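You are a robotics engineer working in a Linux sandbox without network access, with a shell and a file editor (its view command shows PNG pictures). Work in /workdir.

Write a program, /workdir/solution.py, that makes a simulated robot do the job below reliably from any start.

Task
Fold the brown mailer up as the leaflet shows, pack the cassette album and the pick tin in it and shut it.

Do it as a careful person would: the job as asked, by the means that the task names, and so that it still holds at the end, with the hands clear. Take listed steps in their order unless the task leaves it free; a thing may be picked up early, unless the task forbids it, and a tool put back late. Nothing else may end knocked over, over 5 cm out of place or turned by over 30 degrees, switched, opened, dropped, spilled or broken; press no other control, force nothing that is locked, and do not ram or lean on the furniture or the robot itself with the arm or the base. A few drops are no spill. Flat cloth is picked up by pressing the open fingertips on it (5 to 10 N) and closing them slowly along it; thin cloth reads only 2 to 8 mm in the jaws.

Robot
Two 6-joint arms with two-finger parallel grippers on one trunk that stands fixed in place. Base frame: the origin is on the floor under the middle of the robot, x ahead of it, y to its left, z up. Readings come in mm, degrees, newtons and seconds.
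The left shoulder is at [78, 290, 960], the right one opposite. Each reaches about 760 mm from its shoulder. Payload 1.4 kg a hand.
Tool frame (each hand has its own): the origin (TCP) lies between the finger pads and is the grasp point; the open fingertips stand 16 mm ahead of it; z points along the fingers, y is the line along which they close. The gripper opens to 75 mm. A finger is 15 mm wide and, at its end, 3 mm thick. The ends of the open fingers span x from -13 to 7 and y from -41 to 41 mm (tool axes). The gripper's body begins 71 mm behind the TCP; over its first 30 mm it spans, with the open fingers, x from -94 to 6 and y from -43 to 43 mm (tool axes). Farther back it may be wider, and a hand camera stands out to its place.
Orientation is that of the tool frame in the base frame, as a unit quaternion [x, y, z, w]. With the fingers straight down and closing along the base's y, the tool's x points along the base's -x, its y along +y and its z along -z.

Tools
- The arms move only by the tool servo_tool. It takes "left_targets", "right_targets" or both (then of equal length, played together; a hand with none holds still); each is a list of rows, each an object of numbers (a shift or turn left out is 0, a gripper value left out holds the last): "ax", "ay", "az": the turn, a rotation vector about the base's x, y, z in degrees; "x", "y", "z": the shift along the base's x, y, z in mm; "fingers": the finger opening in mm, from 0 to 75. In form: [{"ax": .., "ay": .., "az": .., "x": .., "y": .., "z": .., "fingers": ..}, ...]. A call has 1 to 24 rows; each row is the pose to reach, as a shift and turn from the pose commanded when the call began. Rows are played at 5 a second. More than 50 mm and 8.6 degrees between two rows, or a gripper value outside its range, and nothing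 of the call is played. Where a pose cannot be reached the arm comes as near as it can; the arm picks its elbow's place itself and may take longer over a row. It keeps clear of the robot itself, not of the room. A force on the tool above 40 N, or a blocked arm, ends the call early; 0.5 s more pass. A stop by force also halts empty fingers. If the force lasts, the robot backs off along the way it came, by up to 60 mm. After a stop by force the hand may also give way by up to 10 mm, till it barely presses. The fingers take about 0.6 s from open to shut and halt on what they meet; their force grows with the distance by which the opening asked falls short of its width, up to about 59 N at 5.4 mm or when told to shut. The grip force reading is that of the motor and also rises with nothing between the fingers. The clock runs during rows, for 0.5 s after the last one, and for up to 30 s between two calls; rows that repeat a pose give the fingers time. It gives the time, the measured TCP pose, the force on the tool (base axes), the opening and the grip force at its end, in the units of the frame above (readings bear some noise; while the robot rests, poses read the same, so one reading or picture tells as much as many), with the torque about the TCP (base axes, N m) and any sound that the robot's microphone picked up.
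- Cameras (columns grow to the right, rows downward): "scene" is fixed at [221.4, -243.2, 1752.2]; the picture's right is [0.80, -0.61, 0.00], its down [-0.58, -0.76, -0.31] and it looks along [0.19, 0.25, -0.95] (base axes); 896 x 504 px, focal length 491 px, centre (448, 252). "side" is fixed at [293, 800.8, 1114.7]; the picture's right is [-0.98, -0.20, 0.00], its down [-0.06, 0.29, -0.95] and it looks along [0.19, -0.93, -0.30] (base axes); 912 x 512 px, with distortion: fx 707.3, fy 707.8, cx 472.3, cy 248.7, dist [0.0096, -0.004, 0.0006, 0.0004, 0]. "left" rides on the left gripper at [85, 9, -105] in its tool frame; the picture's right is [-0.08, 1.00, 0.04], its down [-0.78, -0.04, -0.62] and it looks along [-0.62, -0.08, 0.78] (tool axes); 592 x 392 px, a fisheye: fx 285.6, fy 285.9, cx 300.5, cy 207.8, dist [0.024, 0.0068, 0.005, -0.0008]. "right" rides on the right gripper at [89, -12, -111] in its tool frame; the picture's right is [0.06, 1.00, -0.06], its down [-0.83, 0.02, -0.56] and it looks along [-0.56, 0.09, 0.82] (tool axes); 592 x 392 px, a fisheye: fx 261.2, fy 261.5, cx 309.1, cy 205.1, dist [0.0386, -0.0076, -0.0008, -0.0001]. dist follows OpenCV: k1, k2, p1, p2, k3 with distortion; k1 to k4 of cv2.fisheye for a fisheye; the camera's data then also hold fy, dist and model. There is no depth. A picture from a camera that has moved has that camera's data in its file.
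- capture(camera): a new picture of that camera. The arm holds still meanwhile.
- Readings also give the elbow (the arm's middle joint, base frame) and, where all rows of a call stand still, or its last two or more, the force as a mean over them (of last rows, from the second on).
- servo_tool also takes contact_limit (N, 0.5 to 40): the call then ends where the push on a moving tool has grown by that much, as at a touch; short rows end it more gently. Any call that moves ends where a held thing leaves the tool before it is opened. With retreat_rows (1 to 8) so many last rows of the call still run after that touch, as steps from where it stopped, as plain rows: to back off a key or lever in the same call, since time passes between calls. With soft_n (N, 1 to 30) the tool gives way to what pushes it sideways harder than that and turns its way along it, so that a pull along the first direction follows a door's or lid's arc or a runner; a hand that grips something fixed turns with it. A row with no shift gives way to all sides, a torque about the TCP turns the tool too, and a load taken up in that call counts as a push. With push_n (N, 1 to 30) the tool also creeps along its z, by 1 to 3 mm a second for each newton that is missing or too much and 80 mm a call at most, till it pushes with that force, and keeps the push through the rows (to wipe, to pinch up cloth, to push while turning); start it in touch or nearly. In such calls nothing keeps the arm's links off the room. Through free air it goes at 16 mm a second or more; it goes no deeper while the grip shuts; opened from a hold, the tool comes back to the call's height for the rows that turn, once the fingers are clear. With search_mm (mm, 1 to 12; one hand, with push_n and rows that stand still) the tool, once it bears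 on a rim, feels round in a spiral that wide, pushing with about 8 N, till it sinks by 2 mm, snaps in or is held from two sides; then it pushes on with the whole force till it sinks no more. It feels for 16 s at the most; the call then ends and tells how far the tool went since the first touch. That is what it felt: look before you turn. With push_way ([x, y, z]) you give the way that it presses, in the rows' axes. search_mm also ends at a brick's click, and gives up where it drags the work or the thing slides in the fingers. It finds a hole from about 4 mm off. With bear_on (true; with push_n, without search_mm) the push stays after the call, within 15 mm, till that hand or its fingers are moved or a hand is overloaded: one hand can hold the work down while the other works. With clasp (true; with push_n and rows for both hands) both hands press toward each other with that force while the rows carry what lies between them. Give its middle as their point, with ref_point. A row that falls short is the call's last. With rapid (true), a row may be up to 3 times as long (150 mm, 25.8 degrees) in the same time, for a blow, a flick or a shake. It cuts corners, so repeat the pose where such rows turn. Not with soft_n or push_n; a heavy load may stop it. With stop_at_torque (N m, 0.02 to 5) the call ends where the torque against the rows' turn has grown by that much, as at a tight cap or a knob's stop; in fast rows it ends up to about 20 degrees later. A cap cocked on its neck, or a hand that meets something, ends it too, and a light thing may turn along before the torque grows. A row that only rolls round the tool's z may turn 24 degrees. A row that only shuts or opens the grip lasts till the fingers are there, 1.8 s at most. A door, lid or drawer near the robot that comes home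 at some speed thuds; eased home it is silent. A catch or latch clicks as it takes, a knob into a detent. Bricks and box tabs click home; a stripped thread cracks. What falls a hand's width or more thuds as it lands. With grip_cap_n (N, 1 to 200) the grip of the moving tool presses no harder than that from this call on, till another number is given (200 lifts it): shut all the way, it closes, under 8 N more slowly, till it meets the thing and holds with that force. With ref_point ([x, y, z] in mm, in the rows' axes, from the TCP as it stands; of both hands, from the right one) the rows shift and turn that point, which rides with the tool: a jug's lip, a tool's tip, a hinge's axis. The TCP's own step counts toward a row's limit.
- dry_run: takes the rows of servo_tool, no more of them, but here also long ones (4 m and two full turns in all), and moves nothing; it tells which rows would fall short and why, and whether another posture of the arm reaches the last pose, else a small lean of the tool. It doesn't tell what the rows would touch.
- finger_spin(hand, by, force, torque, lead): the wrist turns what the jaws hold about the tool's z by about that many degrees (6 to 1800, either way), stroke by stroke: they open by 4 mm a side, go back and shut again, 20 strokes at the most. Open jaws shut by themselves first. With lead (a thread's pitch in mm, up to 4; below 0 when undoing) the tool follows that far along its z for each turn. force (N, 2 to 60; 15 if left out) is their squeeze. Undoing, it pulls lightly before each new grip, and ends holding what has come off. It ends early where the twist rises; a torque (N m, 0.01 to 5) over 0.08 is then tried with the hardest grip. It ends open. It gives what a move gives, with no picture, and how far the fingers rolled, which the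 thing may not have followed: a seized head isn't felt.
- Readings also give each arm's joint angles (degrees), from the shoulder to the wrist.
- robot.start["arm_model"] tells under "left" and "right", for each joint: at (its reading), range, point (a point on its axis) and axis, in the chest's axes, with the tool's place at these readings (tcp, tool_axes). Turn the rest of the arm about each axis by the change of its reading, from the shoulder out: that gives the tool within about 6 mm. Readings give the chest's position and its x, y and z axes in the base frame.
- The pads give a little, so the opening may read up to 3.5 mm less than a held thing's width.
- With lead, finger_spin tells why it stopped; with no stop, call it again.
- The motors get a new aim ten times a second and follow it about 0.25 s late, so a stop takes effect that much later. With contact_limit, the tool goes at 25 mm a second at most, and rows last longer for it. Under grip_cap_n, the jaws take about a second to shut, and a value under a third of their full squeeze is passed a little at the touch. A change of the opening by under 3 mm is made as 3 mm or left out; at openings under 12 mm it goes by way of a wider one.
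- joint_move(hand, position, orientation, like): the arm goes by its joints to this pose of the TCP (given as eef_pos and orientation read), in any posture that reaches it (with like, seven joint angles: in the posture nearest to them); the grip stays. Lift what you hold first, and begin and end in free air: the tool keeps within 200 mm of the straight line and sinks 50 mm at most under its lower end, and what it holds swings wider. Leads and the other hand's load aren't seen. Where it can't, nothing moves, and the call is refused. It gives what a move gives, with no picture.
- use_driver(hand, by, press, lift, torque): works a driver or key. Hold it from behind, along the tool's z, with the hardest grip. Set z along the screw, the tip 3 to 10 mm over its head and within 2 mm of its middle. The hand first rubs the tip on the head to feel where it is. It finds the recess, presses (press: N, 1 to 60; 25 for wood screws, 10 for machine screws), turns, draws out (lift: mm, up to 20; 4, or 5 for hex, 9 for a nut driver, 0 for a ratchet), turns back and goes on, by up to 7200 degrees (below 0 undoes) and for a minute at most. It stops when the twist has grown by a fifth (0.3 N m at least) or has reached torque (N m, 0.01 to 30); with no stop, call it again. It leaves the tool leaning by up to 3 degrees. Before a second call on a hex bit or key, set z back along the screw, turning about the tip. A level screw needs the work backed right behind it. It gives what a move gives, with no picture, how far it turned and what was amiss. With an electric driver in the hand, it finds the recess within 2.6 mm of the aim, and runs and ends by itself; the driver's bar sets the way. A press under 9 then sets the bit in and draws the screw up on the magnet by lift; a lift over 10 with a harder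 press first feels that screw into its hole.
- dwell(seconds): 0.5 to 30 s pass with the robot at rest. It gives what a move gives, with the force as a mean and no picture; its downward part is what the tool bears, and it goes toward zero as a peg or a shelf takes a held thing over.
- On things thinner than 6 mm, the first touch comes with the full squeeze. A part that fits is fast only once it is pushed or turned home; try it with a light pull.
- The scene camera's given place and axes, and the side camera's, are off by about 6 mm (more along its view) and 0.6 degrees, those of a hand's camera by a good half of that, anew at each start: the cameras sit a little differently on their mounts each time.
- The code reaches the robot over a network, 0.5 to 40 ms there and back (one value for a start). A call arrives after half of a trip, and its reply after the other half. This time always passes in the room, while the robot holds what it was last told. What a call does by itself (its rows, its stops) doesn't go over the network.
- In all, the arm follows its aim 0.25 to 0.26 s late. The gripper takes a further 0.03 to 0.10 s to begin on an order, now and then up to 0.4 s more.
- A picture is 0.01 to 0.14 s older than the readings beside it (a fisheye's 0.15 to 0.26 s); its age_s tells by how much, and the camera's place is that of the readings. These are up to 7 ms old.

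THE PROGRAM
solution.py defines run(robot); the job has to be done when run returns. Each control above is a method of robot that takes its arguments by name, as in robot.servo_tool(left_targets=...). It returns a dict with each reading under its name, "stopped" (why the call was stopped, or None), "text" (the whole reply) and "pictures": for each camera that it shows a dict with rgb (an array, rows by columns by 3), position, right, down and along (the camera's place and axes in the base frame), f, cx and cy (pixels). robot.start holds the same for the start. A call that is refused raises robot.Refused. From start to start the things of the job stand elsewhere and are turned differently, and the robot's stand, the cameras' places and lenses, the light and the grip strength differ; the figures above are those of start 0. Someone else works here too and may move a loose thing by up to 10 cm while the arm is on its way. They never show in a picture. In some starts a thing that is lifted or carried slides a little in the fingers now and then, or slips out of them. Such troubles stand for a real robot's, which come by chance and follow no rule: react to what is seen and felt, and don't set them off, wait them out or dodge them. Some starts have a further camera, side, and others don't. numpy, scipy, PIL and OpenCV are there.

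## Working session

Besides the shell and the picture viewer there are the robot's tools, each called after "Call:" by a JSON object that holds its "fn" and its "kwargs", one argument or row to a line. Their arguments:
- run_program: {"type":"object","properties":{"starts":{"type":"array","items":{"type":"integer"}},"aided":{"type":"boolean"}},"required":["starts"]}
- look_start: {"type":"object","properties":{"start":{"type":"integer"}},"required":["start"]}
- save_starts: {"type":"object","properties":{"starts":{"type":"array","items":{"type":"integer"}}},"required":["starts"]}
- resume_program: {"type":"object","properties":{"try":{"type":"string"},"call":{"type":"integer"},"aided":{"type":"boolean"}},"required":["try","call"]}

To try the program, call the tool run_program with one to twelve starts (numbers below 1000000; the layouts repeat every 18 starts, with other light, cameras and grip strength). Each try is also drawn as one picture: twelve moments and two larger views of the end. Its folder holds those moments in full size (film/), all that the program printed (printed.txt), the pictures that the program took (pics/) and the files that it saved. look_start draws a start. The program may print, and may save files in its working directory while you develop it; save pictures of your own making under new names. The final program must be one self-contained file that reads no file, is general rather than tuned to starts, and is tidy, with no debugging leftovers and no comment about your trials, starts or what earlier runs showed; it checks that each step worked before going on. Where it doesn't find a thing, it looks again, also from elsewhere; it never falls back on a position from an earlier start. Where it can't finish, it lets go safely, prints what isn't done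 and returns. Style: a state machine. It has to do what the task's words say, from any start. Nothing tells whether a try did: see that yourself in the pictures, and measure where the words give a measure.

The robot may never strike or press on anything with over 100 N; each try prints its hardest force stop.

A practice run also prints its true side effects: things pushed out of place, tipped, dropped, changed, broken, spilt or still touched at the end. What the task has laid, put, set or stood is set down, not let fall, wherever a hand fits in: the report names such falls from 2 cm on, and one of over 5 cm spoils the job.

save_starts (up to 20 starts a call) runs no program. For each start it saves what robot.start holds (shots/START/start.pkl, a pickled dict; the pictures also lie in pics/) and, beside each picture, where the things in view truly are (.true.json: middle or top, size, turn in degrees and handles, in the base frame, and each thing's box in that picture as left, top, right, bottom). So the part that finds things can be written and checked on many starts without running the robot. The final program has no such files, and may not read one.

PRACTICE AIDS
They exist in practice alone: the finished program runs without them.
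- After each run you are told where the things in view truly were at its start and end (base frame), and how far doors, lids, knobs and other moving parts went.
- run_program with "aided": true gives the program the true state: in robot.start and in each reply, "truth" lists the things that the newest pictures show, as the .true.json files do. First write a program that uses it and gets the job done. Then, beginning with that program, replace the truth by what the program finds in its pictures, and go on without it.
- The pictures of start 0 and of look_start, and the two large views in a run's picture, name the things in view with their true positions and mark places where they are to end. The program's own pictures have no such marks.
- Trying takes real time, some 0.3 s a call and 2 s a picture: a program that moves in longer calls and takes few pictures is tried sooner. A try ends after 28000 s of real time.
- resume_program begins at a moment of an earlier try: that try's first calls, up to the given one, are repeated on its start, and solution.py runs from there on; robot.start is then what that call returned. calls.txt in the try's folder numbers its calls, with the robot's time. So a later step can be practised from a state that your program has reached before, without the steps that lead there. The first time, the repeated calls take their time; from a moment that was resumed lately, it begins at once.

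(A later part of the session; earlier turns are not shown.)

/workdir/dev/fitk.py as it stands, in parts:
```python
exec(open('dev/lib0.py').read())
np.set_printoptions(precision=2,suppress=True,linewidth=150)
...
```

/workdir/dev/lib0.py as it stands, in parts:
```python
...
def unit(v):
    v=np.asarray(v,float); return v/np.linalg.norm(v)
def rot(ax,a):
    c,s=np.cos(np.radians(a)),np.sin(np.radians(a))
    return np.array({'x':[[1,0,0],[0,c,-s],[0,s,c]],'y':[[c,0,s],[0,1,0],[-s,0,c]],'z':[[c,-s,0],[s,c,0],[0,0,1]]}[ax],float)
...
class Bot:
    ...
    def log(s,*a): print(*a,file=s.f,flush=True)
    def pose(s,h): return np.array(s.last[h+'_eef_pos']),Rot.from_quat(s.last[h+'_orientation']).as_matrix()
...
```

Call:
{"fn": "run_program", "kwargs": {
  "starts": [0,2],
  "aided": true
}}

```text
start 0: the program ran to its end; ended at 107 s after 94 calls; force stops 0; side effects: none; picture: runs/013_start0/film.png
truly, at the start (base frame, mm): brown mailer middle [386.0, 23.0, 739.0], turned -93.0 degrees; cassette album middle [509.0, 304.0, 771.0], turned -88.0 degrees; brown mailer inside top [390.0, 23.0, 740.0], turned -93.0 degrees; pick tin middle [470.0, -324.0, 746.0], turned 140.0 degrees; brown mailer left front ear middle [308.0, 147.0, 739.0], turned to -0.0 degrees (shut 90.0, open 0.0); brown mailer left outer wall middle [393.0, 151.0, 739.0], turned to -0.0 degrees (shut 90.0, open 0.0); brown mailer left wall top middle [394.0, 183.0, 739.0], turned to 0.0 degrees (shut 90.0, open 0.0); brown mailer front wall middle [301.0, 27.0, 739.0], turned to 0.0 degrees (shut 90.0, open 0.0); brown mailer left inner wall middle [396.0, 215.0, 739.0], turned to 0.0 degrees (shut 90.0, open 0.0); brown mailer left back ear middle [477.0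, 139.0, 739.0], turned to 0.0 degrees (shut 90.0, open 0.0); brown mailer back wall middle [472.0, 19.0, 739.0], turned to -0.0 degrees (shut 90.0, open 0.0); brown mailer right front ear middle [296.0, -93.0, 739.0], turned to -0.0 degrees (shut 90.0, open 0.0); brown mailer right outer wall middle [380.0, -104.0, 739.0], turned to -0.0 degrees (shut 90.0, open 0.0); brown mailer left lid wing middle [562.0, 123.0, 739.0], turned to 0.0 degrees (shut 90.0, open 0.0); brown mailer lid middle [556.0, 15.0, 739.0], turned to -0.0 degrees (shut 90.0, open 0.0); brown mailer right wall top middle [378.0, -137.0, 739.0], turned to 0.0 degrees (shut 90.0, open 0.0)
truly, at the end (base frame, mm): brown mailer middle [386.0, 23.0, 739.0], turned -93.0 degrees; cassette album middle [509.0, 304.0, 771.0], turned -88.0 degrees; brown mailer inside top [390.0, 23.0, 740.0], turned -93.0 degrees; pick tin middle [470.0, -324.0, 746.0], turned 140.0 degrees; brown mailer left inner wall middle [396.0, 215.0, 739.0], turned to 0.0 degrees (shut 90.0, open 0.0); brown mailer right inner wall middle [377.0, -169.0, 739.0], turned to 0.0 degrees (shut 90.0, open 0.0); brown mailer left wall top middle [394.0, 183.0, 739.0], turned to 0.0 degrees (shut 90.0, open 0.0); brown mailer left front ear middle [308.0, 147.0, 739.0], turned to -0.0 degrees (shut 90.0, open 0.0); brown mailer right wall top middle [378.0, -137.0, 739.0], turned to 0.0 degrees (shut 90.0, open 0.0); brown mailer left outer wall middle [393.0, 151.0, 739.0], turned to -0.0 degrees (shut 90.0, open 0.0); brown mailer right front ear middle [296.0, -93.0, 739.0], turned to -0.0 degrees (shut 90.0, open 0.0); brown mailer right outer wall middle [380.0, -104.0, 739.0], turned to -0.0 degrees (shut 90.0, open 0.0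); brown mailer left back ear middle [477.0, 139.0, 739.0], turned to 0.0 degrees (shut 90.0, open 0.0); brown mailer right back ear middle [465.0, -101.0, 739.0], turned to 0.0 degrees (shut 90.0, open 0.0); brown mailer front wall middle [301.0, 27.0, 739.0], turned to 0.0 degrees (shut 90.0, open 0.0)
truly, parts that move: brown mailer left front ear turns from 90 (shut) to 0 (open) degrees: -0 at the start, -0 to -0 on the way, -0 at the end; brown mailer left outer wall turns from 90 (shut) to 0 (open) degrees: -0 at the start, -0 to -0 on the way, -0 at the end; brown mailer left wall top turns from 90 (shut) to 0 (open) degrees: 0 at the start, 0 to 0 on the way, 0 at the end; brown mailer front wall turns from 90 (shut) to 0 (open) degrees: 0 at the start, 0 to 0 on the way, 0 at the end; brown mailer left inner wall turns from 90 (shut) to 0 (open) degrees: 0 at the start, 0 to 0 on the way, 0 at the end; brown mailer left back ear turns from 90 (shut) to 0 (open) degrees: 0 at the start, 0 to 0 on the way, 0 at the end; brown mailer back wall turns from 90 (shut) to 0 (open) degrees: -0 at the start, -0 to -0 on the way, -0 at the end; brown mailer right front ear turns from 90 (shut) to 0 (open) degrees: -0 at the start, -0 to -0 on the way, -0 at the end

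start 2: the program ran to its end; ended at 110 s after 96 calls; force stops 0; side effects: none; picture: runs/013_start2/film.png
truly, at the start (base frame, mm): brown mailer middle [336.0, 31.0, 732.0], turned -83.0 degrees; cassette album middle [438.0, 333.0, 764.0], turned -77.0 degrees; brown mailer inside top [340.0, 31.0, 733.0], turned -83.0 degrees; pick tin middle [485.0, -270.0, 738.0], turned -80.0 degrees; brown mailer left inner wall middle [312.0, 216.0, 732.0], turned to 0.0 degrees (shut 90.0, open 0.0); brown mailer left wall top middle [316.0, 185.0, 732.0], turned to 0.0 degrees (shut 90.0, open 0.0); brown mailer right inner wall middle [360.0, -154.0, 732.0], turned to 0.0 degrees (shut 90.0, open 0.0); brown mailer left outer wall middle [320.0, 155.0, 732.0], turned to -0.0 degrees (shut 90.0, open 0.0); brown mailer left front ear middle [236.0, 139.0, 732.0], turned to -0.0 degrees (shut 90.0, open 0.0); brown mailer right wall top middle [356.0, -123.0, 732.0], turned to 0.0 degrees (shut 90.0, open 0.0); brown mailer left back ear middle [405.0, 161.0, 732.0], turned to 0.0 degrees (shut 90.0, open 0.0); brown mailer right front ear middle [267.0, -99.0, 732.0], turned to -0.0 degrees (shut 90.0, open 0.0); brown mailer right outer wall middle [352.0, -93.0, 732.0], turned to -0.0 degrees (shut 90.0, open 0.0)
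truly, at the end (base frame, mm): brown mailer middle [336.0, 31.0, 732.0], turned -83.0 degrees; cassette album middle [438.0, 333.0, 764.0], turned -77.0 degrees; brown mailer inside top [340.0, 31.0, 733.0], turned -83.0 degrees; pick tin middle [485.0, -270.0, 738.0], turned -80.0 degrees; brown mailer left inner wall middle [312.0, 216.0, 732.0], turned to 0.0 degrees (shut 90.0, open 0.0); brown mailer left wall top middle [316.0, 185.0, 732.0], turned to 0.0 degrees (shut 90.0, open 0.0); brown mailer left outer wall middle [320.0, 155.0, 732.0], turned to -0.0 degrees (shut 90.0, open 0.0); brown mailer right inner wall middle [360.0, -154.0, 732.0], turned to 0.0 degrees (shut 90.0, open 0.0); brown mailer left front ear middle [236.0, 139.0, 732.0], turned to -0.0 degrees (shut 90.0, open 0.0); brown mailer left back ear middle [405.0, 161.0, 732.0], turned to 0.0 degrees (shut 90.0, open 0.0); brown mailer right wall top middle [356.0, -123.0, 732.0], turned to 0.0 degrees (shut 90.0, open 0.0); brown mailer right front ear middle [267.0, -99.0, 732.0], turned to -0.0 degrees (shut 90.0, open 0.0); brown mailer right outer wall middle [352.0, -93.0, 732.0], turned to -0.0 degrees (shut 90.0, open 0.0); brown mailer left lid wing middle [494.0, 158.0, 732.0], turned to 0.0 degrees (shut 90.0, open 0.0); brown mailer right back ear middle [436.0, -77.0, 732.0], turned to 0.0 degrees (shut 90.0, open 0.0)
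truly, parts that move: brown mailer left inner wall turns from 90 (shut) to 0 (open) degrees: 0 at the start, 0 to 0 on the way, 0 at the end; brown mailer left wall top turns from 90 (shut) to 0 (open) degrees: 0 at the start, 0 to 0 on the way, 0 at the end; brown mailer right inner wall turns from 90 (shut) to 0 (open) degrees: 0 at the start, 0 to 0 on the way, 0 at the end; brown mailer left outer wall turns from 90 (shut) to 0 (open) degrees: -0 at the start, -0 to -0 on the way, -0 at the end; brown mailer left front ear turns from 90 (shut) to 0 (open) degrees: -0 at the start, -0 to -0 on the way, -0 at the end; brown mailer right wall top turns from 90 (shut) to 0 (open) degrees: 0 at the start, 0 to 0 on the way, 0 at the end; brown mailer left back ear turns from 90 (shut) to 0 (open) degrees: 0 at the start, 0 to 0 on the way, 0 at the end; brown mailer right front ear turns from 90 (shut) to 0 (open) degrees: -0 at the start, -0 to -0 on the way, -0 at the end
```

```bash
cd /workdir && cat >> dev/lib0.py <<'EOF'
import cv2
def campose(c): return np.array(c['position'],float),np.column_stack([c['right'],c['down'],c['along']])
def project(c,X,pose=None):
    p,R=pose or campose(c); Y=(np.asarray(X,float)-p)@R; x,y,z=Y[...,0],Y[...,1],Y[...,2]; k=c.get('dist')
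    if c.get('model')=='fisheye':
        r=np.hypot(x,y)+1e-9; t=np.arctan2(r,z); t2=t*t; d=t*(1+t2*(k[0]+t2*(k[1]+t2*(k[2]+t2*k[3]))))/r; x,y=x*d,y*d
    else:
        z=np.maximum(z,1); x,y=x/z,y/z
        if k is not None:
            r=x*x+y*y; d=1+r*(k[0]+r*(k[1]+r*k[4])); x,y=x*d+2*k[2]*x*y+k[3]*(r+2*x*x),y*d+k[2]*(r+2*y*y)+2*k[3]*x*y
    return np.stack([c['f']*x+c['cx'],c.get('fy',c['f'])*y+c['cy']],-1)
EOF
cat > dev/t1.py <<'EOF'
exec(open('dev/lib0.py').read())
np.set_printoptions(precision=1,suppress=True,linewidth=170)
D=pickle.load(open('runs/013_start0/data.pkl','rb'))
O=np.array([386,23,740.]);B=rot('z',-3)
u,v=np.mgrid[300:-140:-0.5,250:-250:-0.5]
X=O+np.stack([u,v,0*u],-1)@B.T
out=[]
for i in (1,2):
    c=D[i][2]; m=project(c,X).astype(np.float32); out.append(cv2.remap(c['rgb'],m[...,0],m[...,1],cv2.INTER_CUBIC))
cv2.imwrite('v/a.png',(255*(np.hstack(out)[:,:,::-1]/200.).clip(0,1)).astype(np.uint8))
for i in range(18):
    T={}
    for c in('scene','left','right','side'):
        for t in json.load(open(f'shots/{i}/pics/000_{c}.true.json'))['things']: T[t['name'].replace('brown mailer ','')]=t
    t=T['brown mailer']; B=rot('z',t['yaw']+90); o={}
    for n,p in T.items():
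        if 'pivot' in p and 'drum' not in n:
            k=''.join(w[0] for w in n.split() if w not in('left','right')); j=0 if k in('fw','bw','l','t','tf','lt') else 1
            a=abs((B.T@(np.array(p['pivot'])-t['centre']))[j]); c=abs((B.T@(np.array(p['centre'])-t['centre']))[j])
            o.setdefault(k,[]).append((a-t['size'][1-j]/2,2*(c-a)))
    print(i,t['size'][:2],' '.join(f"{k}{np.mean(o[k],0)}" for k in sorted(o)))
EOF
python3 dev/t1.py
```

```text
0 [196.0, 113.0] be[-2.4 49.9] bw[ 0.6 58. ] fe[-3.4 51. ] fw[-0.4 58. ] iw[65.2 58. ] l[ 58.7 110.1] lw[-10.1  42.3] ow[ 0.1 59.1] wt[58.7  7. ]
1 [182.0, 117.0] fe[-2. 52.] iw[67. 60.] ow[ 0. 62.] wt[60.5  7. ]
2 [194.0, 118.0] be[-2.9 53.1] fe[-3.2 52.5] iw[62.3 54.5] ow[-0.2 56.4] wt[55.3  6.1]
3 [201.0, 111.0] be[-2.8 49.2] bw[-0.4 56. ] fe[-3.3 50.1] fw[ 0.6 54.1] iw[62.8 54.1] ow[ 0.2 56.1] wt[55.8  7. ]
4 [204.0, 114.0] be[-3.5 51.2] bw[ 0.6 60.7] fe[-3. 50.] fw[ 0.6 58.8] iw[67.1 58.8] ow[ 0.  60.7] wt[60.3  7.3]
5 [195.0, 129.0] be[-3.9 56.2] bw[ 0.  53.4] fe[-3.2 56.3] fw[ 0.3 54.9] iw[60.8 53.4] l[ 53.2 127.1] lw[-12.7  39.4] ow[ 0.  53.4] wt[54.7  5.8]
6 [177.0, 126.0] be[-3.5 53.8] bw[ 0.1 56.1] fe[-2.8 54. ] fw[ 0.1 56. ] iw[62.8 56.1] lw[-13.   42.4] ow[-0.4 58.1] wt[55.8  8. ]
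7 [201.0, 112.0] be[-3.6 49.6] bw[-0.3 60.8] fe[-3.7 49.6] fw[-0.3 58.9] iw[65.9 58.7] ow[-0.1 60.8] wt[59.7  6.1]
8 [200.0, 112.0] fe[-3.3 50.2] iw[65.8 58.2] ow[ 0.3 59.2] wt[59.1  7.3]
9 [198.0, 114.0] be[-3. 50.] bw[ 1. 60.] fe[-3.5 52. ] fw[-0. 60.] iw[68. 60.] ow[ 0.5 61. ] wt[61.5  7. ]
10 [200.0, 107.0] be[-3. 48.] bw[ 0.5 56. ] fe[-3. 48.] fw[-0.5 58. ] iw[64. 56.] lw[-12.2  42.1] ow[ 0.5 57. ] wt[57.5  7. ]
11 [187.0, 111.0] be[-3.2 49.6] bw[-0.1 54.6] fe[-3.8 49.2] fw[-0.5 53.7] iw[61.2 53.7] lw[-12.9  38.4] ow[-0.3 55.9] wt[54.5  6.7]
12 [187.0, 120.0] be[-3.2 53.7] fe[-3.2 53.7] fw[ 0.4 60.8] iw[68.6 59.9] lw[-10.3  43.8] ow[ 0.2 62.6] wt[61.9  6.3]
13 [205.0, 111.0] be[-3. 49.] bw[-0.5 58. ] fe[-3.5 50. ] fw[-0.5 58. ] iw[63.5 56. ] ow[ 0. 57.] wt[57.  7.]
14 [206.0, 119.0] be[-4.  54.3] bw[ 0.6 58.1] fe[-3.3 52.1] fw[-0.4 58. ] iw[65.9 58.1] lw[-12.   43.8] ow[ 0.2 59.1] wt[59.3  6. ]
15 [192.0, 119.0] be[-3.4 51.9] bw[-0.4 60.3] fe[-3.2 53.1] fw[-0.3 58.1] iw[66.  58.2] lw[-12.5  44.5] ow[ 0.3 59.2] wt[59.5  6.1]
16 [197.0, 123.0] be[-3.3 55.1] bw[-0.4 60.3] fe[-3.3 54.1] fw[ 0.6 58.1] iw[65.9 58.1] ow[ 0.2 59.1] wt[58.9  8.1]
17 [188.0, 122.0] be[-2.4 53.9] bw[ 0. 62.] fe[-3.6 54.1] fw[ 0. 60.] iw[67.5 60. ] lw[-9.9 44.1] ow[ 0. 62.] wt[60.5  7. ]
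```

View /workdir/v/a.png

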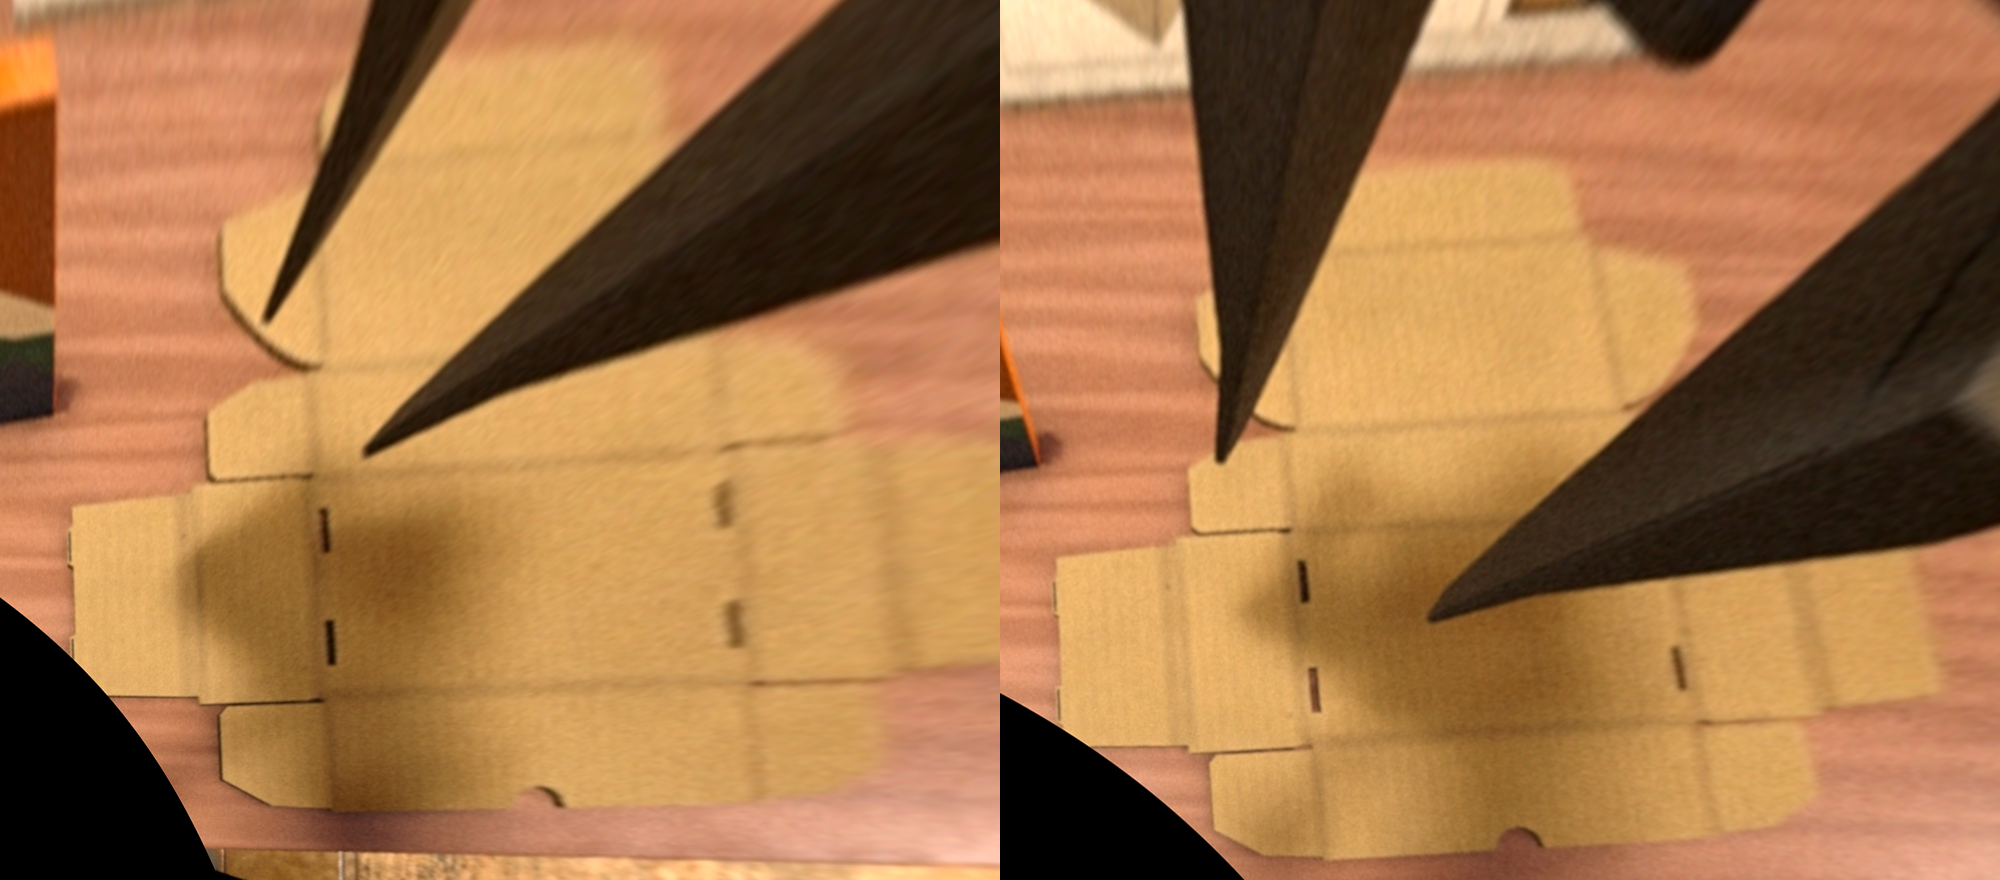

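```bash
cd /workdir && cat > dev/vis0.py <<'EOF'
from scipy.optimize import least_squares
def half_outline(A,B,H):
    E=0.89*B; a=A-3.3; F=B+H-1; L=2*B-3; w=A-12; Wg=0.73*H; T=0.8*H; I=A+2*H+4
    return [(-F,10),(-F,a),None,(-F+3,a),(-F+3,a+.5*E),(-B-.68*H,a+E),(-B-5,a+E),None,(-B+3,A+H+7),(-B+3,I),(B-3,I),(B-3,A+H+7),None,(B+5,a+E),(B+.68*H,a+E),(F-3,a+.5*E),None,(F+.1*L,w+.4*Wg),(F+.3*L,w+.8*Wg),(F+.55*L,w+Wg),(F+.8*L,w+Wg),(F+.92*L,w+.7*Wg),(F+.97*L,w),None,(F+L+3,w),(F+L+.6*T,w),(F+L+.9*T,w-6),(F+L+T,w-18),(F+L+T,0)]
def flat_samples(A,B,H):
    """points, unit tangents, kind (0 outline with the card on the left.., 1 crease, 2 slot)"""
    o=half_outline(A,B,H); o0=half_outline(98,57,59); F=B+H-1; L=2*B-3
    seg=[(o[i],o[i+1],0,max(1,int(np.hypot(*np.subtract(o0[i],o0[i+1]))/7))) for i in range(len(o)-1) if o[i] and o[i+1]]
    seg+=[((-B,0),(-B,A-8),1,10),((B,0),(B,A-8),1,10),((F,0),(F,A-16),1,8),((F+L,0),(F+L,A-16),1,8),((-F+5,A-3.3),(-B-5,A-3.3),1,5),((B+5,A-3.3),(F-5,A-3.3),1,5)]
    seg+=[((s*.5*B-8,A-6.6),(s*.5*B+8,A-6.6),2,4) for s in(1,-1)]
    P=[];T=[];K=[]
    for a,b,k,n in seg:
        a=np.array(a,float);b=np.array(b,float); t=(np.arange(n)+.5)/n; d=unit(b-a)
        for m in(1,-1):
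            P.append((a+np.outer(t,b-a))*[1,m]); T.append(np.tile(np.array([-d[1],d[0]])*[1,m],(n,1))); K+=[k]*n
    P=np.vstack(P);T=np.vstack(T)
    return np.c_[P,np.full(len(P),3.)],np.c_[T,np.zeros(len(P))],np.array(K)
def sample(img,px):
    px=px.astype(np.float32); return cv2.remap(img,px[...,0],px[...,1],cv2.INTER_LINEAR,borderValue=0)
def normals(c,pose,X,N):
    a=project(c,X,pose); t=project(c,X+np.cross([0,0,1],N),pose)-a; n=np.c_[t[:,1],-t[:,0]]; n/=np.linalg.norm(n,axis=1)[:,None]+1e-9
    s=((project(c,X+N,pose)-a)*n).sum(1); return a,n*np.sign(s)[:,None],np.abs(s)
def prep(c):
    im=cv2.GaussianBlur(c['rgb'].astype(np.float32),(0,0),0.8); c['log']=np.log(im+6); c['ok']=cv2.erode((cv2.morphologyEx(im.max(2),cv2.MORPH_CLOSE,np.ones((7,7)))>0.4*np.percentile(im.max(2),75)).astype(np.float32),np.ones((5,5)))
def match(c,pose,X,N,K,reach):
    a,n,sc=normals(c,pose,X,N); M=reach+6; s=np.arange(-M,M+1.); t=np.c_[-n[:,1],n[:,0]]
    px=a[:,None]+s[None,:,None]*n[:,None]
    prof=np.mean([sample(c['log'],px+k*t[:,None]) for k in(-2,0,2)],0); ok=sample(c['ok'],px)>.99
    ch=np.stack([prof[...,0]-prof[...,1],prof[...,2]-prof[...,1]],-1)
    o=K==0; ins=ch[o][:,:M//2][ok[o][:,:M//2]]; out=ch[o][:,-M//2:][ok[o][:,-M//2:]]
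    mi,mo=np.median(ins,0),np.median(out,0); r=np.vstack([ins-mi,out-mo]); r=r[np.linalg.norm(r,axis=1)<np.percentile(np.linalg.norm(r,axis=1),70)]
    w=np.linalg.solve(np.cov(r.T)+1e-5*np.eye(2),mo-mi); v=np.clip((ch-mi)@w/((mo-mi)@w),0,1)
    if reach>5:
        cum=np.cumsum((0.5-v)*ok,1); k=cum.argmax(1); i=np.arange(len(k))
        good=o&(cum[i,k]>1)&(cum[i,k]-cum[:,-1]>1)&ok[i,np.minimum(k+2,2*M)]&ok[i,np.maximum(k-2,0)]
        return a+n*(s[k]+.5)[:,None],n,good,X
    band=((project(c,X-[0,0,3],pose)-a)*n).sum(1); ridge=(K>0)|(band>0.6)
    g=prof.mean(2); rd=(np.minimum(g[:,:-8],g[:,8:])-g[:,4:-4])+0.5*((g[:,:-8]+g[:,8:])/2-g[:,4:-4])
    st=0.2*(v[:,5:-3]+v[:,6:-2]-v[:,3:-5]-v[:,2:-6])-0.12
    e=np.where(ridge[:,None],rd,st); k=e[:,1:-1].argmax(1)+1; i=np.arange(len(k))
    off=s[4:-4][k]+np.clip(0.5*(e[i,k-1]-e[i,k+1])/(e[i,k-1]-2*e[i,k]+e[i,k+1]-1e-9),-1,1)
    good=ok.all(1)&(e[i,k]>0.03)&(np.abs(off)<=reach)
    return a+n*off[:,None],n,good,X-np.outer(ridge&(K==0),[0,0,1.5])
def fit_view(c,X,N,K,pose=None,reaches=(36,24,16,8,4,3)):
    prep(c); p0,R0=pose or campose(c); x=np.zeros(6); piv=p0+R0[:,2]*150
    def ps(x):
        Q=Rot.from_rotvec(np.radians(x[3:])).as_matrix(); return piv+Q@(p0-piv)+x[:3],Q@R0
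    for reach in reaches:
        m,n,g,Y=match(c,ps(x),X,N,K,reach); sc=max(0.7,reach/6)
        res=lambda x:np.r_[((project(c,Y[g],ps(x))-m[g])*n[g]).sum(1)/sc,x/[15,15,15,5,5,5]]
        o=least_squares(res,x,loss='cauchy'); x=o.x
    return ps(x),(m,n,g,Y,o.fun[:-6]*sc)
EOF
cat > dev/t1.py <<'EOF'
import sys
exec(open('dev/lib0.py').read());exec(open('dev/vis0.py').read())
np.set_printoptions(precision=1,suppress=True,linewidth=170)
D=pickle.load(open('runs/013_start0/data.pkl','rb'))
O=np.array([386.4,23.2,737.2]);B=rot('z',-2.9)
X,N,K=flat_samples(98,56.5,59); Xl=X; X=O+X@B.T; N=N@B.T
S=4
v,u=np.mgrid[240:-20:-1/S,-130:290:1/S]
acc=0;wt=1e-20
for h,L,c in D[1:]:
    pose,(m,n,g,Y,r)=fit_view(c,X,N,K)
    q=np.median(np.abs(r)); print(g.sum(),round(q,2),end=' | ')
    if q>0.6: continue
    for sg in(1,-1):
        G=O+np.stack([u,sg*v,0*u+3],-1)@B.T; px=project(c,G,pose); d=pose[0]-G; dist=np.linalg.norm(d,axis=-1)
        w=(d[...,2]/dist**2*200)**8*sample(cv2.erode(c['ok'],np.ones((9,9))),px)
        acc=acc+w[...,None]*sample(c['rgb'].astype(np.float32),px); wt=wt+w
im=(acc/wt[...,None]*1.25).clip(0,255).astype(np.uint8)[:,:,::-1].copy()
for p in Xl: cv2.circle(im,(int((p[0]+130)*S),int((240-p[1])*S)),2,(255,0,0),-1)
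for a in range(-120,290,20): cv2.putText(im,str(a),((a+130)*S,12),0,.4,(0,0,0)); im[:25,(a+130)*S]=0
for a in range(0,240,20): cv2.putText(im,str(a),(0,(240-a)*S),0,.4,(0,0,0)); im[(240-a)*S,:30]=0
cv2.imwrite('v/a.png',im)
EOF
time python3 dev/t1.py
```

```text
218 0.5 | 197 0.44 | 168 0.43 | 162 0.41 | 179 0.35 | 187 0.49 | 197 0.63 | 191 0.46 | 187 0.46 | 220 0.37 | 178 0.52 | 255 0.47 | 118 0.64 | 139 0.64 | 207 0.46 | 193 0.35 | 204 0.64 | 122 0.7 | 205 0.43 | 88 0.49 | 170 0.36 | 181 0.63 | 228 0.42 | 230 0.37 | 148 0.64 | 169 0.52 | 181 0.43 | 228 0.4 | 169 0.64 | 223 0.51 | 214 0.44 | 218 0.47 | 163 0.56 | 125 0.58 | 214 0.44 | 249 0.5 | 171 0.49 | 237 0.44 | 131 0.52 | 228 0.37 | 197 0.56 | 156 0.68 | 230 0.43 | 216 0.49 | 
real	0m15.370s
user	0m15.301s
sys	0m0.869s
```

View /workdir/v/a.png

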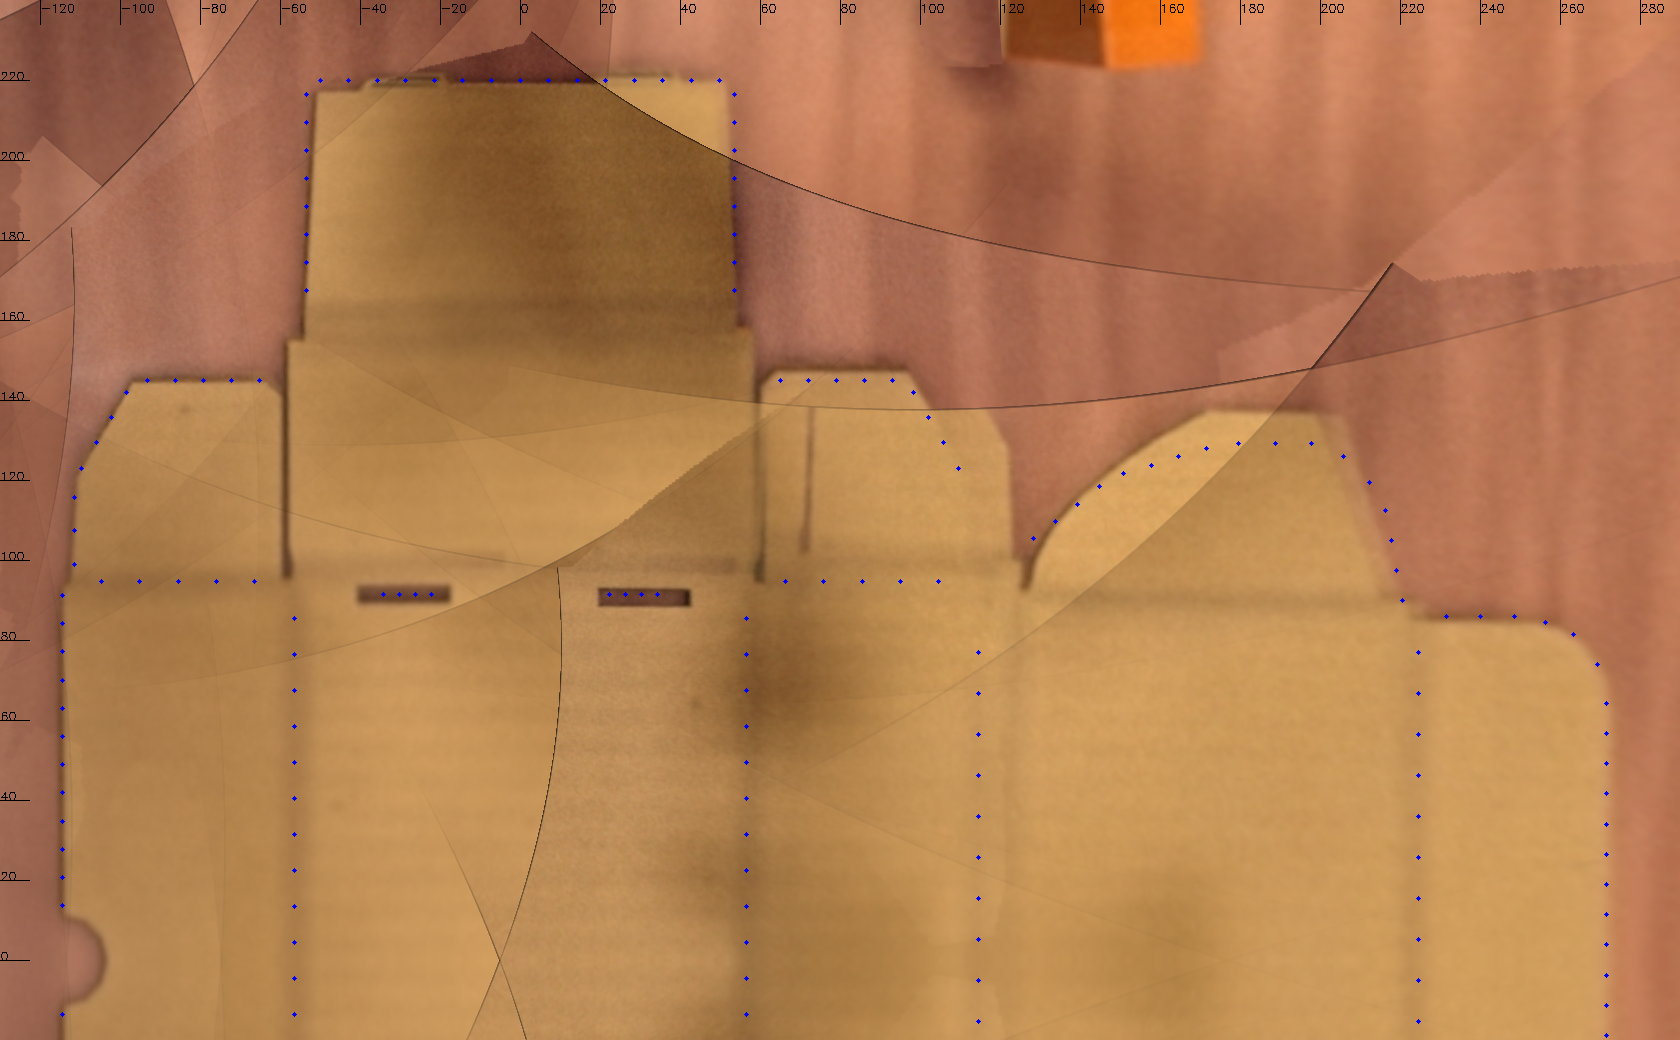

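```bash
cd /workdir && ls dev runs && cat dev/lib0.py
```

```text
dev:
e1.py
e2.py
e3.py
fitk.py
fitkin.py
last.sh
lib0.py
mk.sh
mont.py
t1.py
vis0.py

runs:
002_start0
003_start0
004_start0
005_start0
006_start0
007_start0
008_start0
009_start0
010_start0
011_start0
012_start0
013_start0
013_start2
import json, pickle, numpy as np
from scipy.spatial.transform import Rotation as Rot, Slerp
HANDS=('left','right'); SIGN={'left':1,'right':-1}
def unit(v):
    v=np.asarray(v,float); return v/np.linalg.norm(v)
def rot(ax,a):
    c,s=np.cos(np.radians(a)),np.sin(np.radians(a))
    return np.array({'x':[[1,0,0],[0,c,-s],[0,s,c]],'y':[[c,0,s],[0,1,0],[-s,0,c]],'z':[[c,-s,0],[s,c,0],[0,0,1]]}[ax],float)
def frame(z,x):
    z=unit(z); x=np.asarray(x,float); x=unit(x-z*(x@z)); return np.column_stack([x,np.cross(z,x),z])
LIM=np.array([[-148,173],[-88,118],[2,175],[-88,88],[2,178],[-118,118]],float)
def fk(h,q):
    s=SIGN[h]; M=rot('z',-s*q[0]); p=np.array([60,s*300,960.])+M@[20,0,0]
    M=M@rot('y',q[1]); p=p+M@[0,0,264]
    M=M@rot('y',q[2]); p=p+M@[-60,0,245]
    M=M@rot('y',q[3]); p=p+M@[0,0,73.9]
    M=M@rot('x',-s*(q[4]-90))@rot('z',-s*q[5])
    return p+M@[44,0,166.9],M
def ik(h,p,R):
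    s=SIGN[h]; w=p-R@[44,0,166.9]-[60,s*300,960]
    yaw=np.degrees(np.arctan2(w[1],w[0])); L=rot('z',-yaw)@R
    phi=np.degrees(np.arctan2(L[0,2],L[2,2]))%360
    W=rot('y',-phi)@L; a5=np.degrees(np.arctan2(-W[1,2],W[2,2])); W=rot('x',-a5)@W
    a6=np.degrees(np.arctan2(W[1,0],W[0,0]))
    r=np.hypot(w[0],w[1])-20-73.9*np.sin(np.radians(phi)); z=w[2]-73.9*np.cos(np.radians(phi))
    d=np.hypot(r,z); l1,l2=264,252.24
    e=np.degrees(np.arccos(np.clip((d*d-l1*l1-l2*l2)/(2*l1*l2),-1,1)))
    q2=np.degrees(np.arctan2(r,z)-np.arctan2(l2*np.sin(np.radians(e)),l1+l2*np.cos(np.radians(e))))
    q=np.array([-s*yaw,q2,e+13.76,phi-q2-e-13.76,90-s*a5,-s*a6])
    return q,min(np.min(q-LIM[:,0]),np.min(LIM[:,1]-q),(l1+l2-d))
TIP=np.array([0,0,16.])
class Bot:
    def __init__(s,robot,state=None):
        s.r=robot; s.last=robot.start; s.n=0; s.f=open('log.txt','w'); s.truth={}; s.at={h:TIP for h in HANDS}; s.quiet=False; s.lastbox=None; s.rec=[]
        s.cmd={h:s.pose(h) for h in HANDS}
        if state:
            s.cmd={h:(np.array(state['cmd'][h][0]),np.array(state['cmd'][h][1])) for h in HANDS}; s.n=state['n']
        s.note(robot.start)
    def note(s,r):
        for t in r.get('truth',[]): s.truth[t['name'].replace('brown mailer ','')]=t
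    def log(s,*a): print(*a,file=s.f,flush=True)
    def pose(s,h): return np.array(s.last[h+'_eef_pos']),Rot.from_quat(s.last[h+'_orientation']).as_matrix()
    def call(s,name,**k):
        r=getattr(s.r,name)(**k); s.n+=1; s.note(r)
        if 'left_eef_pos' in r: s.last=r
        s.reply=r
        return r
    def save(s):
        s.rec.append(dict(n=s.n,cmd={h:[s.cmd[h][0].tolist(),s.cmd[h][1].tolist()] for h in HANDS},last={k:v for k,v in s.last.items() if k not in('pictures','truth','arm_model')},truth=s.reply.get('truth')))
        json.dump(s.rec,open('rec.json','w'))
    def ang(s):
        ab=lambda n:''.join(w[0] for w in n.replace('brown mailer ','').split())
        o=[]
        for t in s.reply.get('truth',[]):
            if t['name']=='brown mailer':
                x=f"box{[int(x) for x in t['centre']]},{t['yaw']:.0f},{t['tilt']}"
                if x!=s.lastbox: o.append(x)
                s.lastbox=x
            elif 'now' in t and 'mailer' in t['name'] and abs(t['now'])>0.6: o.append(f"{ab(t['name'])}={t['now']:.0f}")
        return ' '.join(o)
    def cap(s,*cams):
        for c in cams:
            r=s.call('capture',camera=c); s.save()
        s.log(s.n,'cap',cams,s.ang()); return r['pictures'][c]
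    def move(s,step=20,turn=8,hold=0,tag='',**k):
        """left/right: list of (tip position, R, fingers)"""
        paths={h:k.pop(h) for h in HANDS if h in k}
        paths={h:(p if isinstance(p,list) else [p]) for h,p in paths.items()}
        rows={h:[] for h in paths}; cur={h:s.cmd[h] for h in paths}
        for i in range(max(len(p) for p in paths.values())):
            goal={}
            for h,p in paths.items():
                w=p[min(i,len(p)-1)]; R=cur[h][1] if w[1] is None else w[1]
                goal[h]=((cur[h][0]+cur[h][1]@TIP if w[0] is None else np.asarray(w[0],float))-R@TIP,R,w[2] if len(w)>2 else None)
            n=max(max(np.linalg.norm(g[0]-cur[h][0])/step,np.degrees(Rot.from_matrix(g[1]@cur[h][1].T).magnitude())/turn) for h,g in goal.items())
            n=max(1,int(np.ceil(n-1e-6)))
            for h,g in goal.items():
                rv=Rot.from_matrix(g[1]@cur[h][1].T).as_rotvec()
                for j in range(1,n+1):
                    rows[h].append((cur[h][0]+(g[0]-cur[h][0])*j/n,Rot.from_rotvec(rv*j/n).as_matrix()@cur[h][1],g[2]))
                cur[h]=g[:2]
        for h in rows: rows[h]+=[rows[h][-1]]*hold
        N=len(next(iter(rows.values())))
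        for a in range(0,N,24):
            args={}
            for h in rows:
                L=[]
                for p,R,g in rows[h][a:a+24]:
                    d=p-s.cmd[h][0]; v=np.degrees(Rot.from_matrix(R@s.cmd[h][1].T).as_rotvec())
                    row=dict(zip(('x','y','z','ax','ay','az'),map(float,np.r_[d,v])))
                    if g is not None: row['fingers']=float(g)
                    L.append(row)
                args[h+'_targets']=L
            r=s.call('servo_tool',**args,**k)
            for h in rows: s.cmd[h]=rows[h][a:a+24][-1][:2] if not r['stopped'] else s.pose(h)
            s.save()
            extra={k:v for k,v in r.items() if not k.startswith(('left_','right_','chest','left joints','right joints')) and k not in('text','t','truth','pictures','stops so far') and v}
            if extra: s.log('   !!',s.n,extra)
            if r['stopped']: break
        o=f"{s.n} {tag} "
        for h in rows:
            p,R=s.pose(h); e=p+R@TIP-s.cmd[h][0]-s.cmd[h][1]@TIP
            m=ik(h,*s.cmd[h])[1]
            o+=f"{h[0]}:{s.loc(p+R@s.at[h]).round(1).tolist()} F{np.round(s.B.T@r.get(h+'_mean force',r[h+'_wrist_force']),1).tolist()} "+(f"m{m:.0f} " if m<5 else '')
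        if tag: s.log(o.replace(', ',' '),s.ang().replace(', ',' '))
        return r
    def setbox(s,c,yaw):
        s.O=np.array(c,float); s.B=rot('z',yaw+90)
    def P(s,u,v,z): return s.O+s.B@[u,v,z]
    def F(s,z,x): return s.B@frame(z,x)
    def loc(s,p): return s.B.T@(p-s.O)
def sd(a): return np.sin(np.radians(a))
def cd(a): return np.cos(np.radians(a))
def jac(h,q,at=(0,0,0)):
    p0,R0=fk(h,q); J=np.zeros((6,6))
    for i in range(6):
        d=np.array(q,float); d[i]+=0.01; p,R=fk(h,d)
        J[:3,i]=(p+R@at-p0-R0@at)/1000/np.radians(0.01); J[3:,i]=Rot.from_matrix(R@R0.T).as_rotvec()/np.radians(0.01)
    return J
KJ=np.array([330,350,330,17,16,10.])
def W(h,p,R,g=None,f=None,at=(0,0,16)):
    """waypoint: tool point `at` goes to p, pushing with f"""
    at=np.array(at,float); c=np.array(p)-R@at
    if f is not None:
        q=ik(h,c,R)[0]; c,R=fk(h,q+np.degrees(jac(h,q,at)[:3].T@np.array(f,float)/KJ))
    return (c+R@TIP,R,g)
import cv2
def campose(c): return np.array(c['position'],float),np.column_stack([c['right'],c['down'],c['along']])
def project(c,X,pose=None):
    p,R=pose or campose(c); Y=(np.asarray(X,float)-p)@R; x,y,z=Y[...,0],Y[...,1],Y[...,2]; k=c.get('dist')
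    if c.get('model')=='fisheye':
        r=np.hypot(x,y)+1e-9; t=np.arctan2(r,z); t2=t*t; d=t*(1+t2*(k[0]+t2*(k[1]+t2*(k[2]+t2*k[3]))))/r; x,y=x*d,y*d
    else:
        z=np.maximum(z,1); x,y=x/z,y/z
        if k is not None:
            r=x*x+y*y; d=1+r*(k[0]+r*(k[1]+r*k[4])); x,y=x*d+2*k[2]*x*y+k[3]*(r+2*x*x),y*d+k[2]*(r+2*y*y)+2*k[3]*x*y
    return np.stack([c['f']*x+c['cx'],c.get('fy',c['f'])*y+c['cy']],-1)
```

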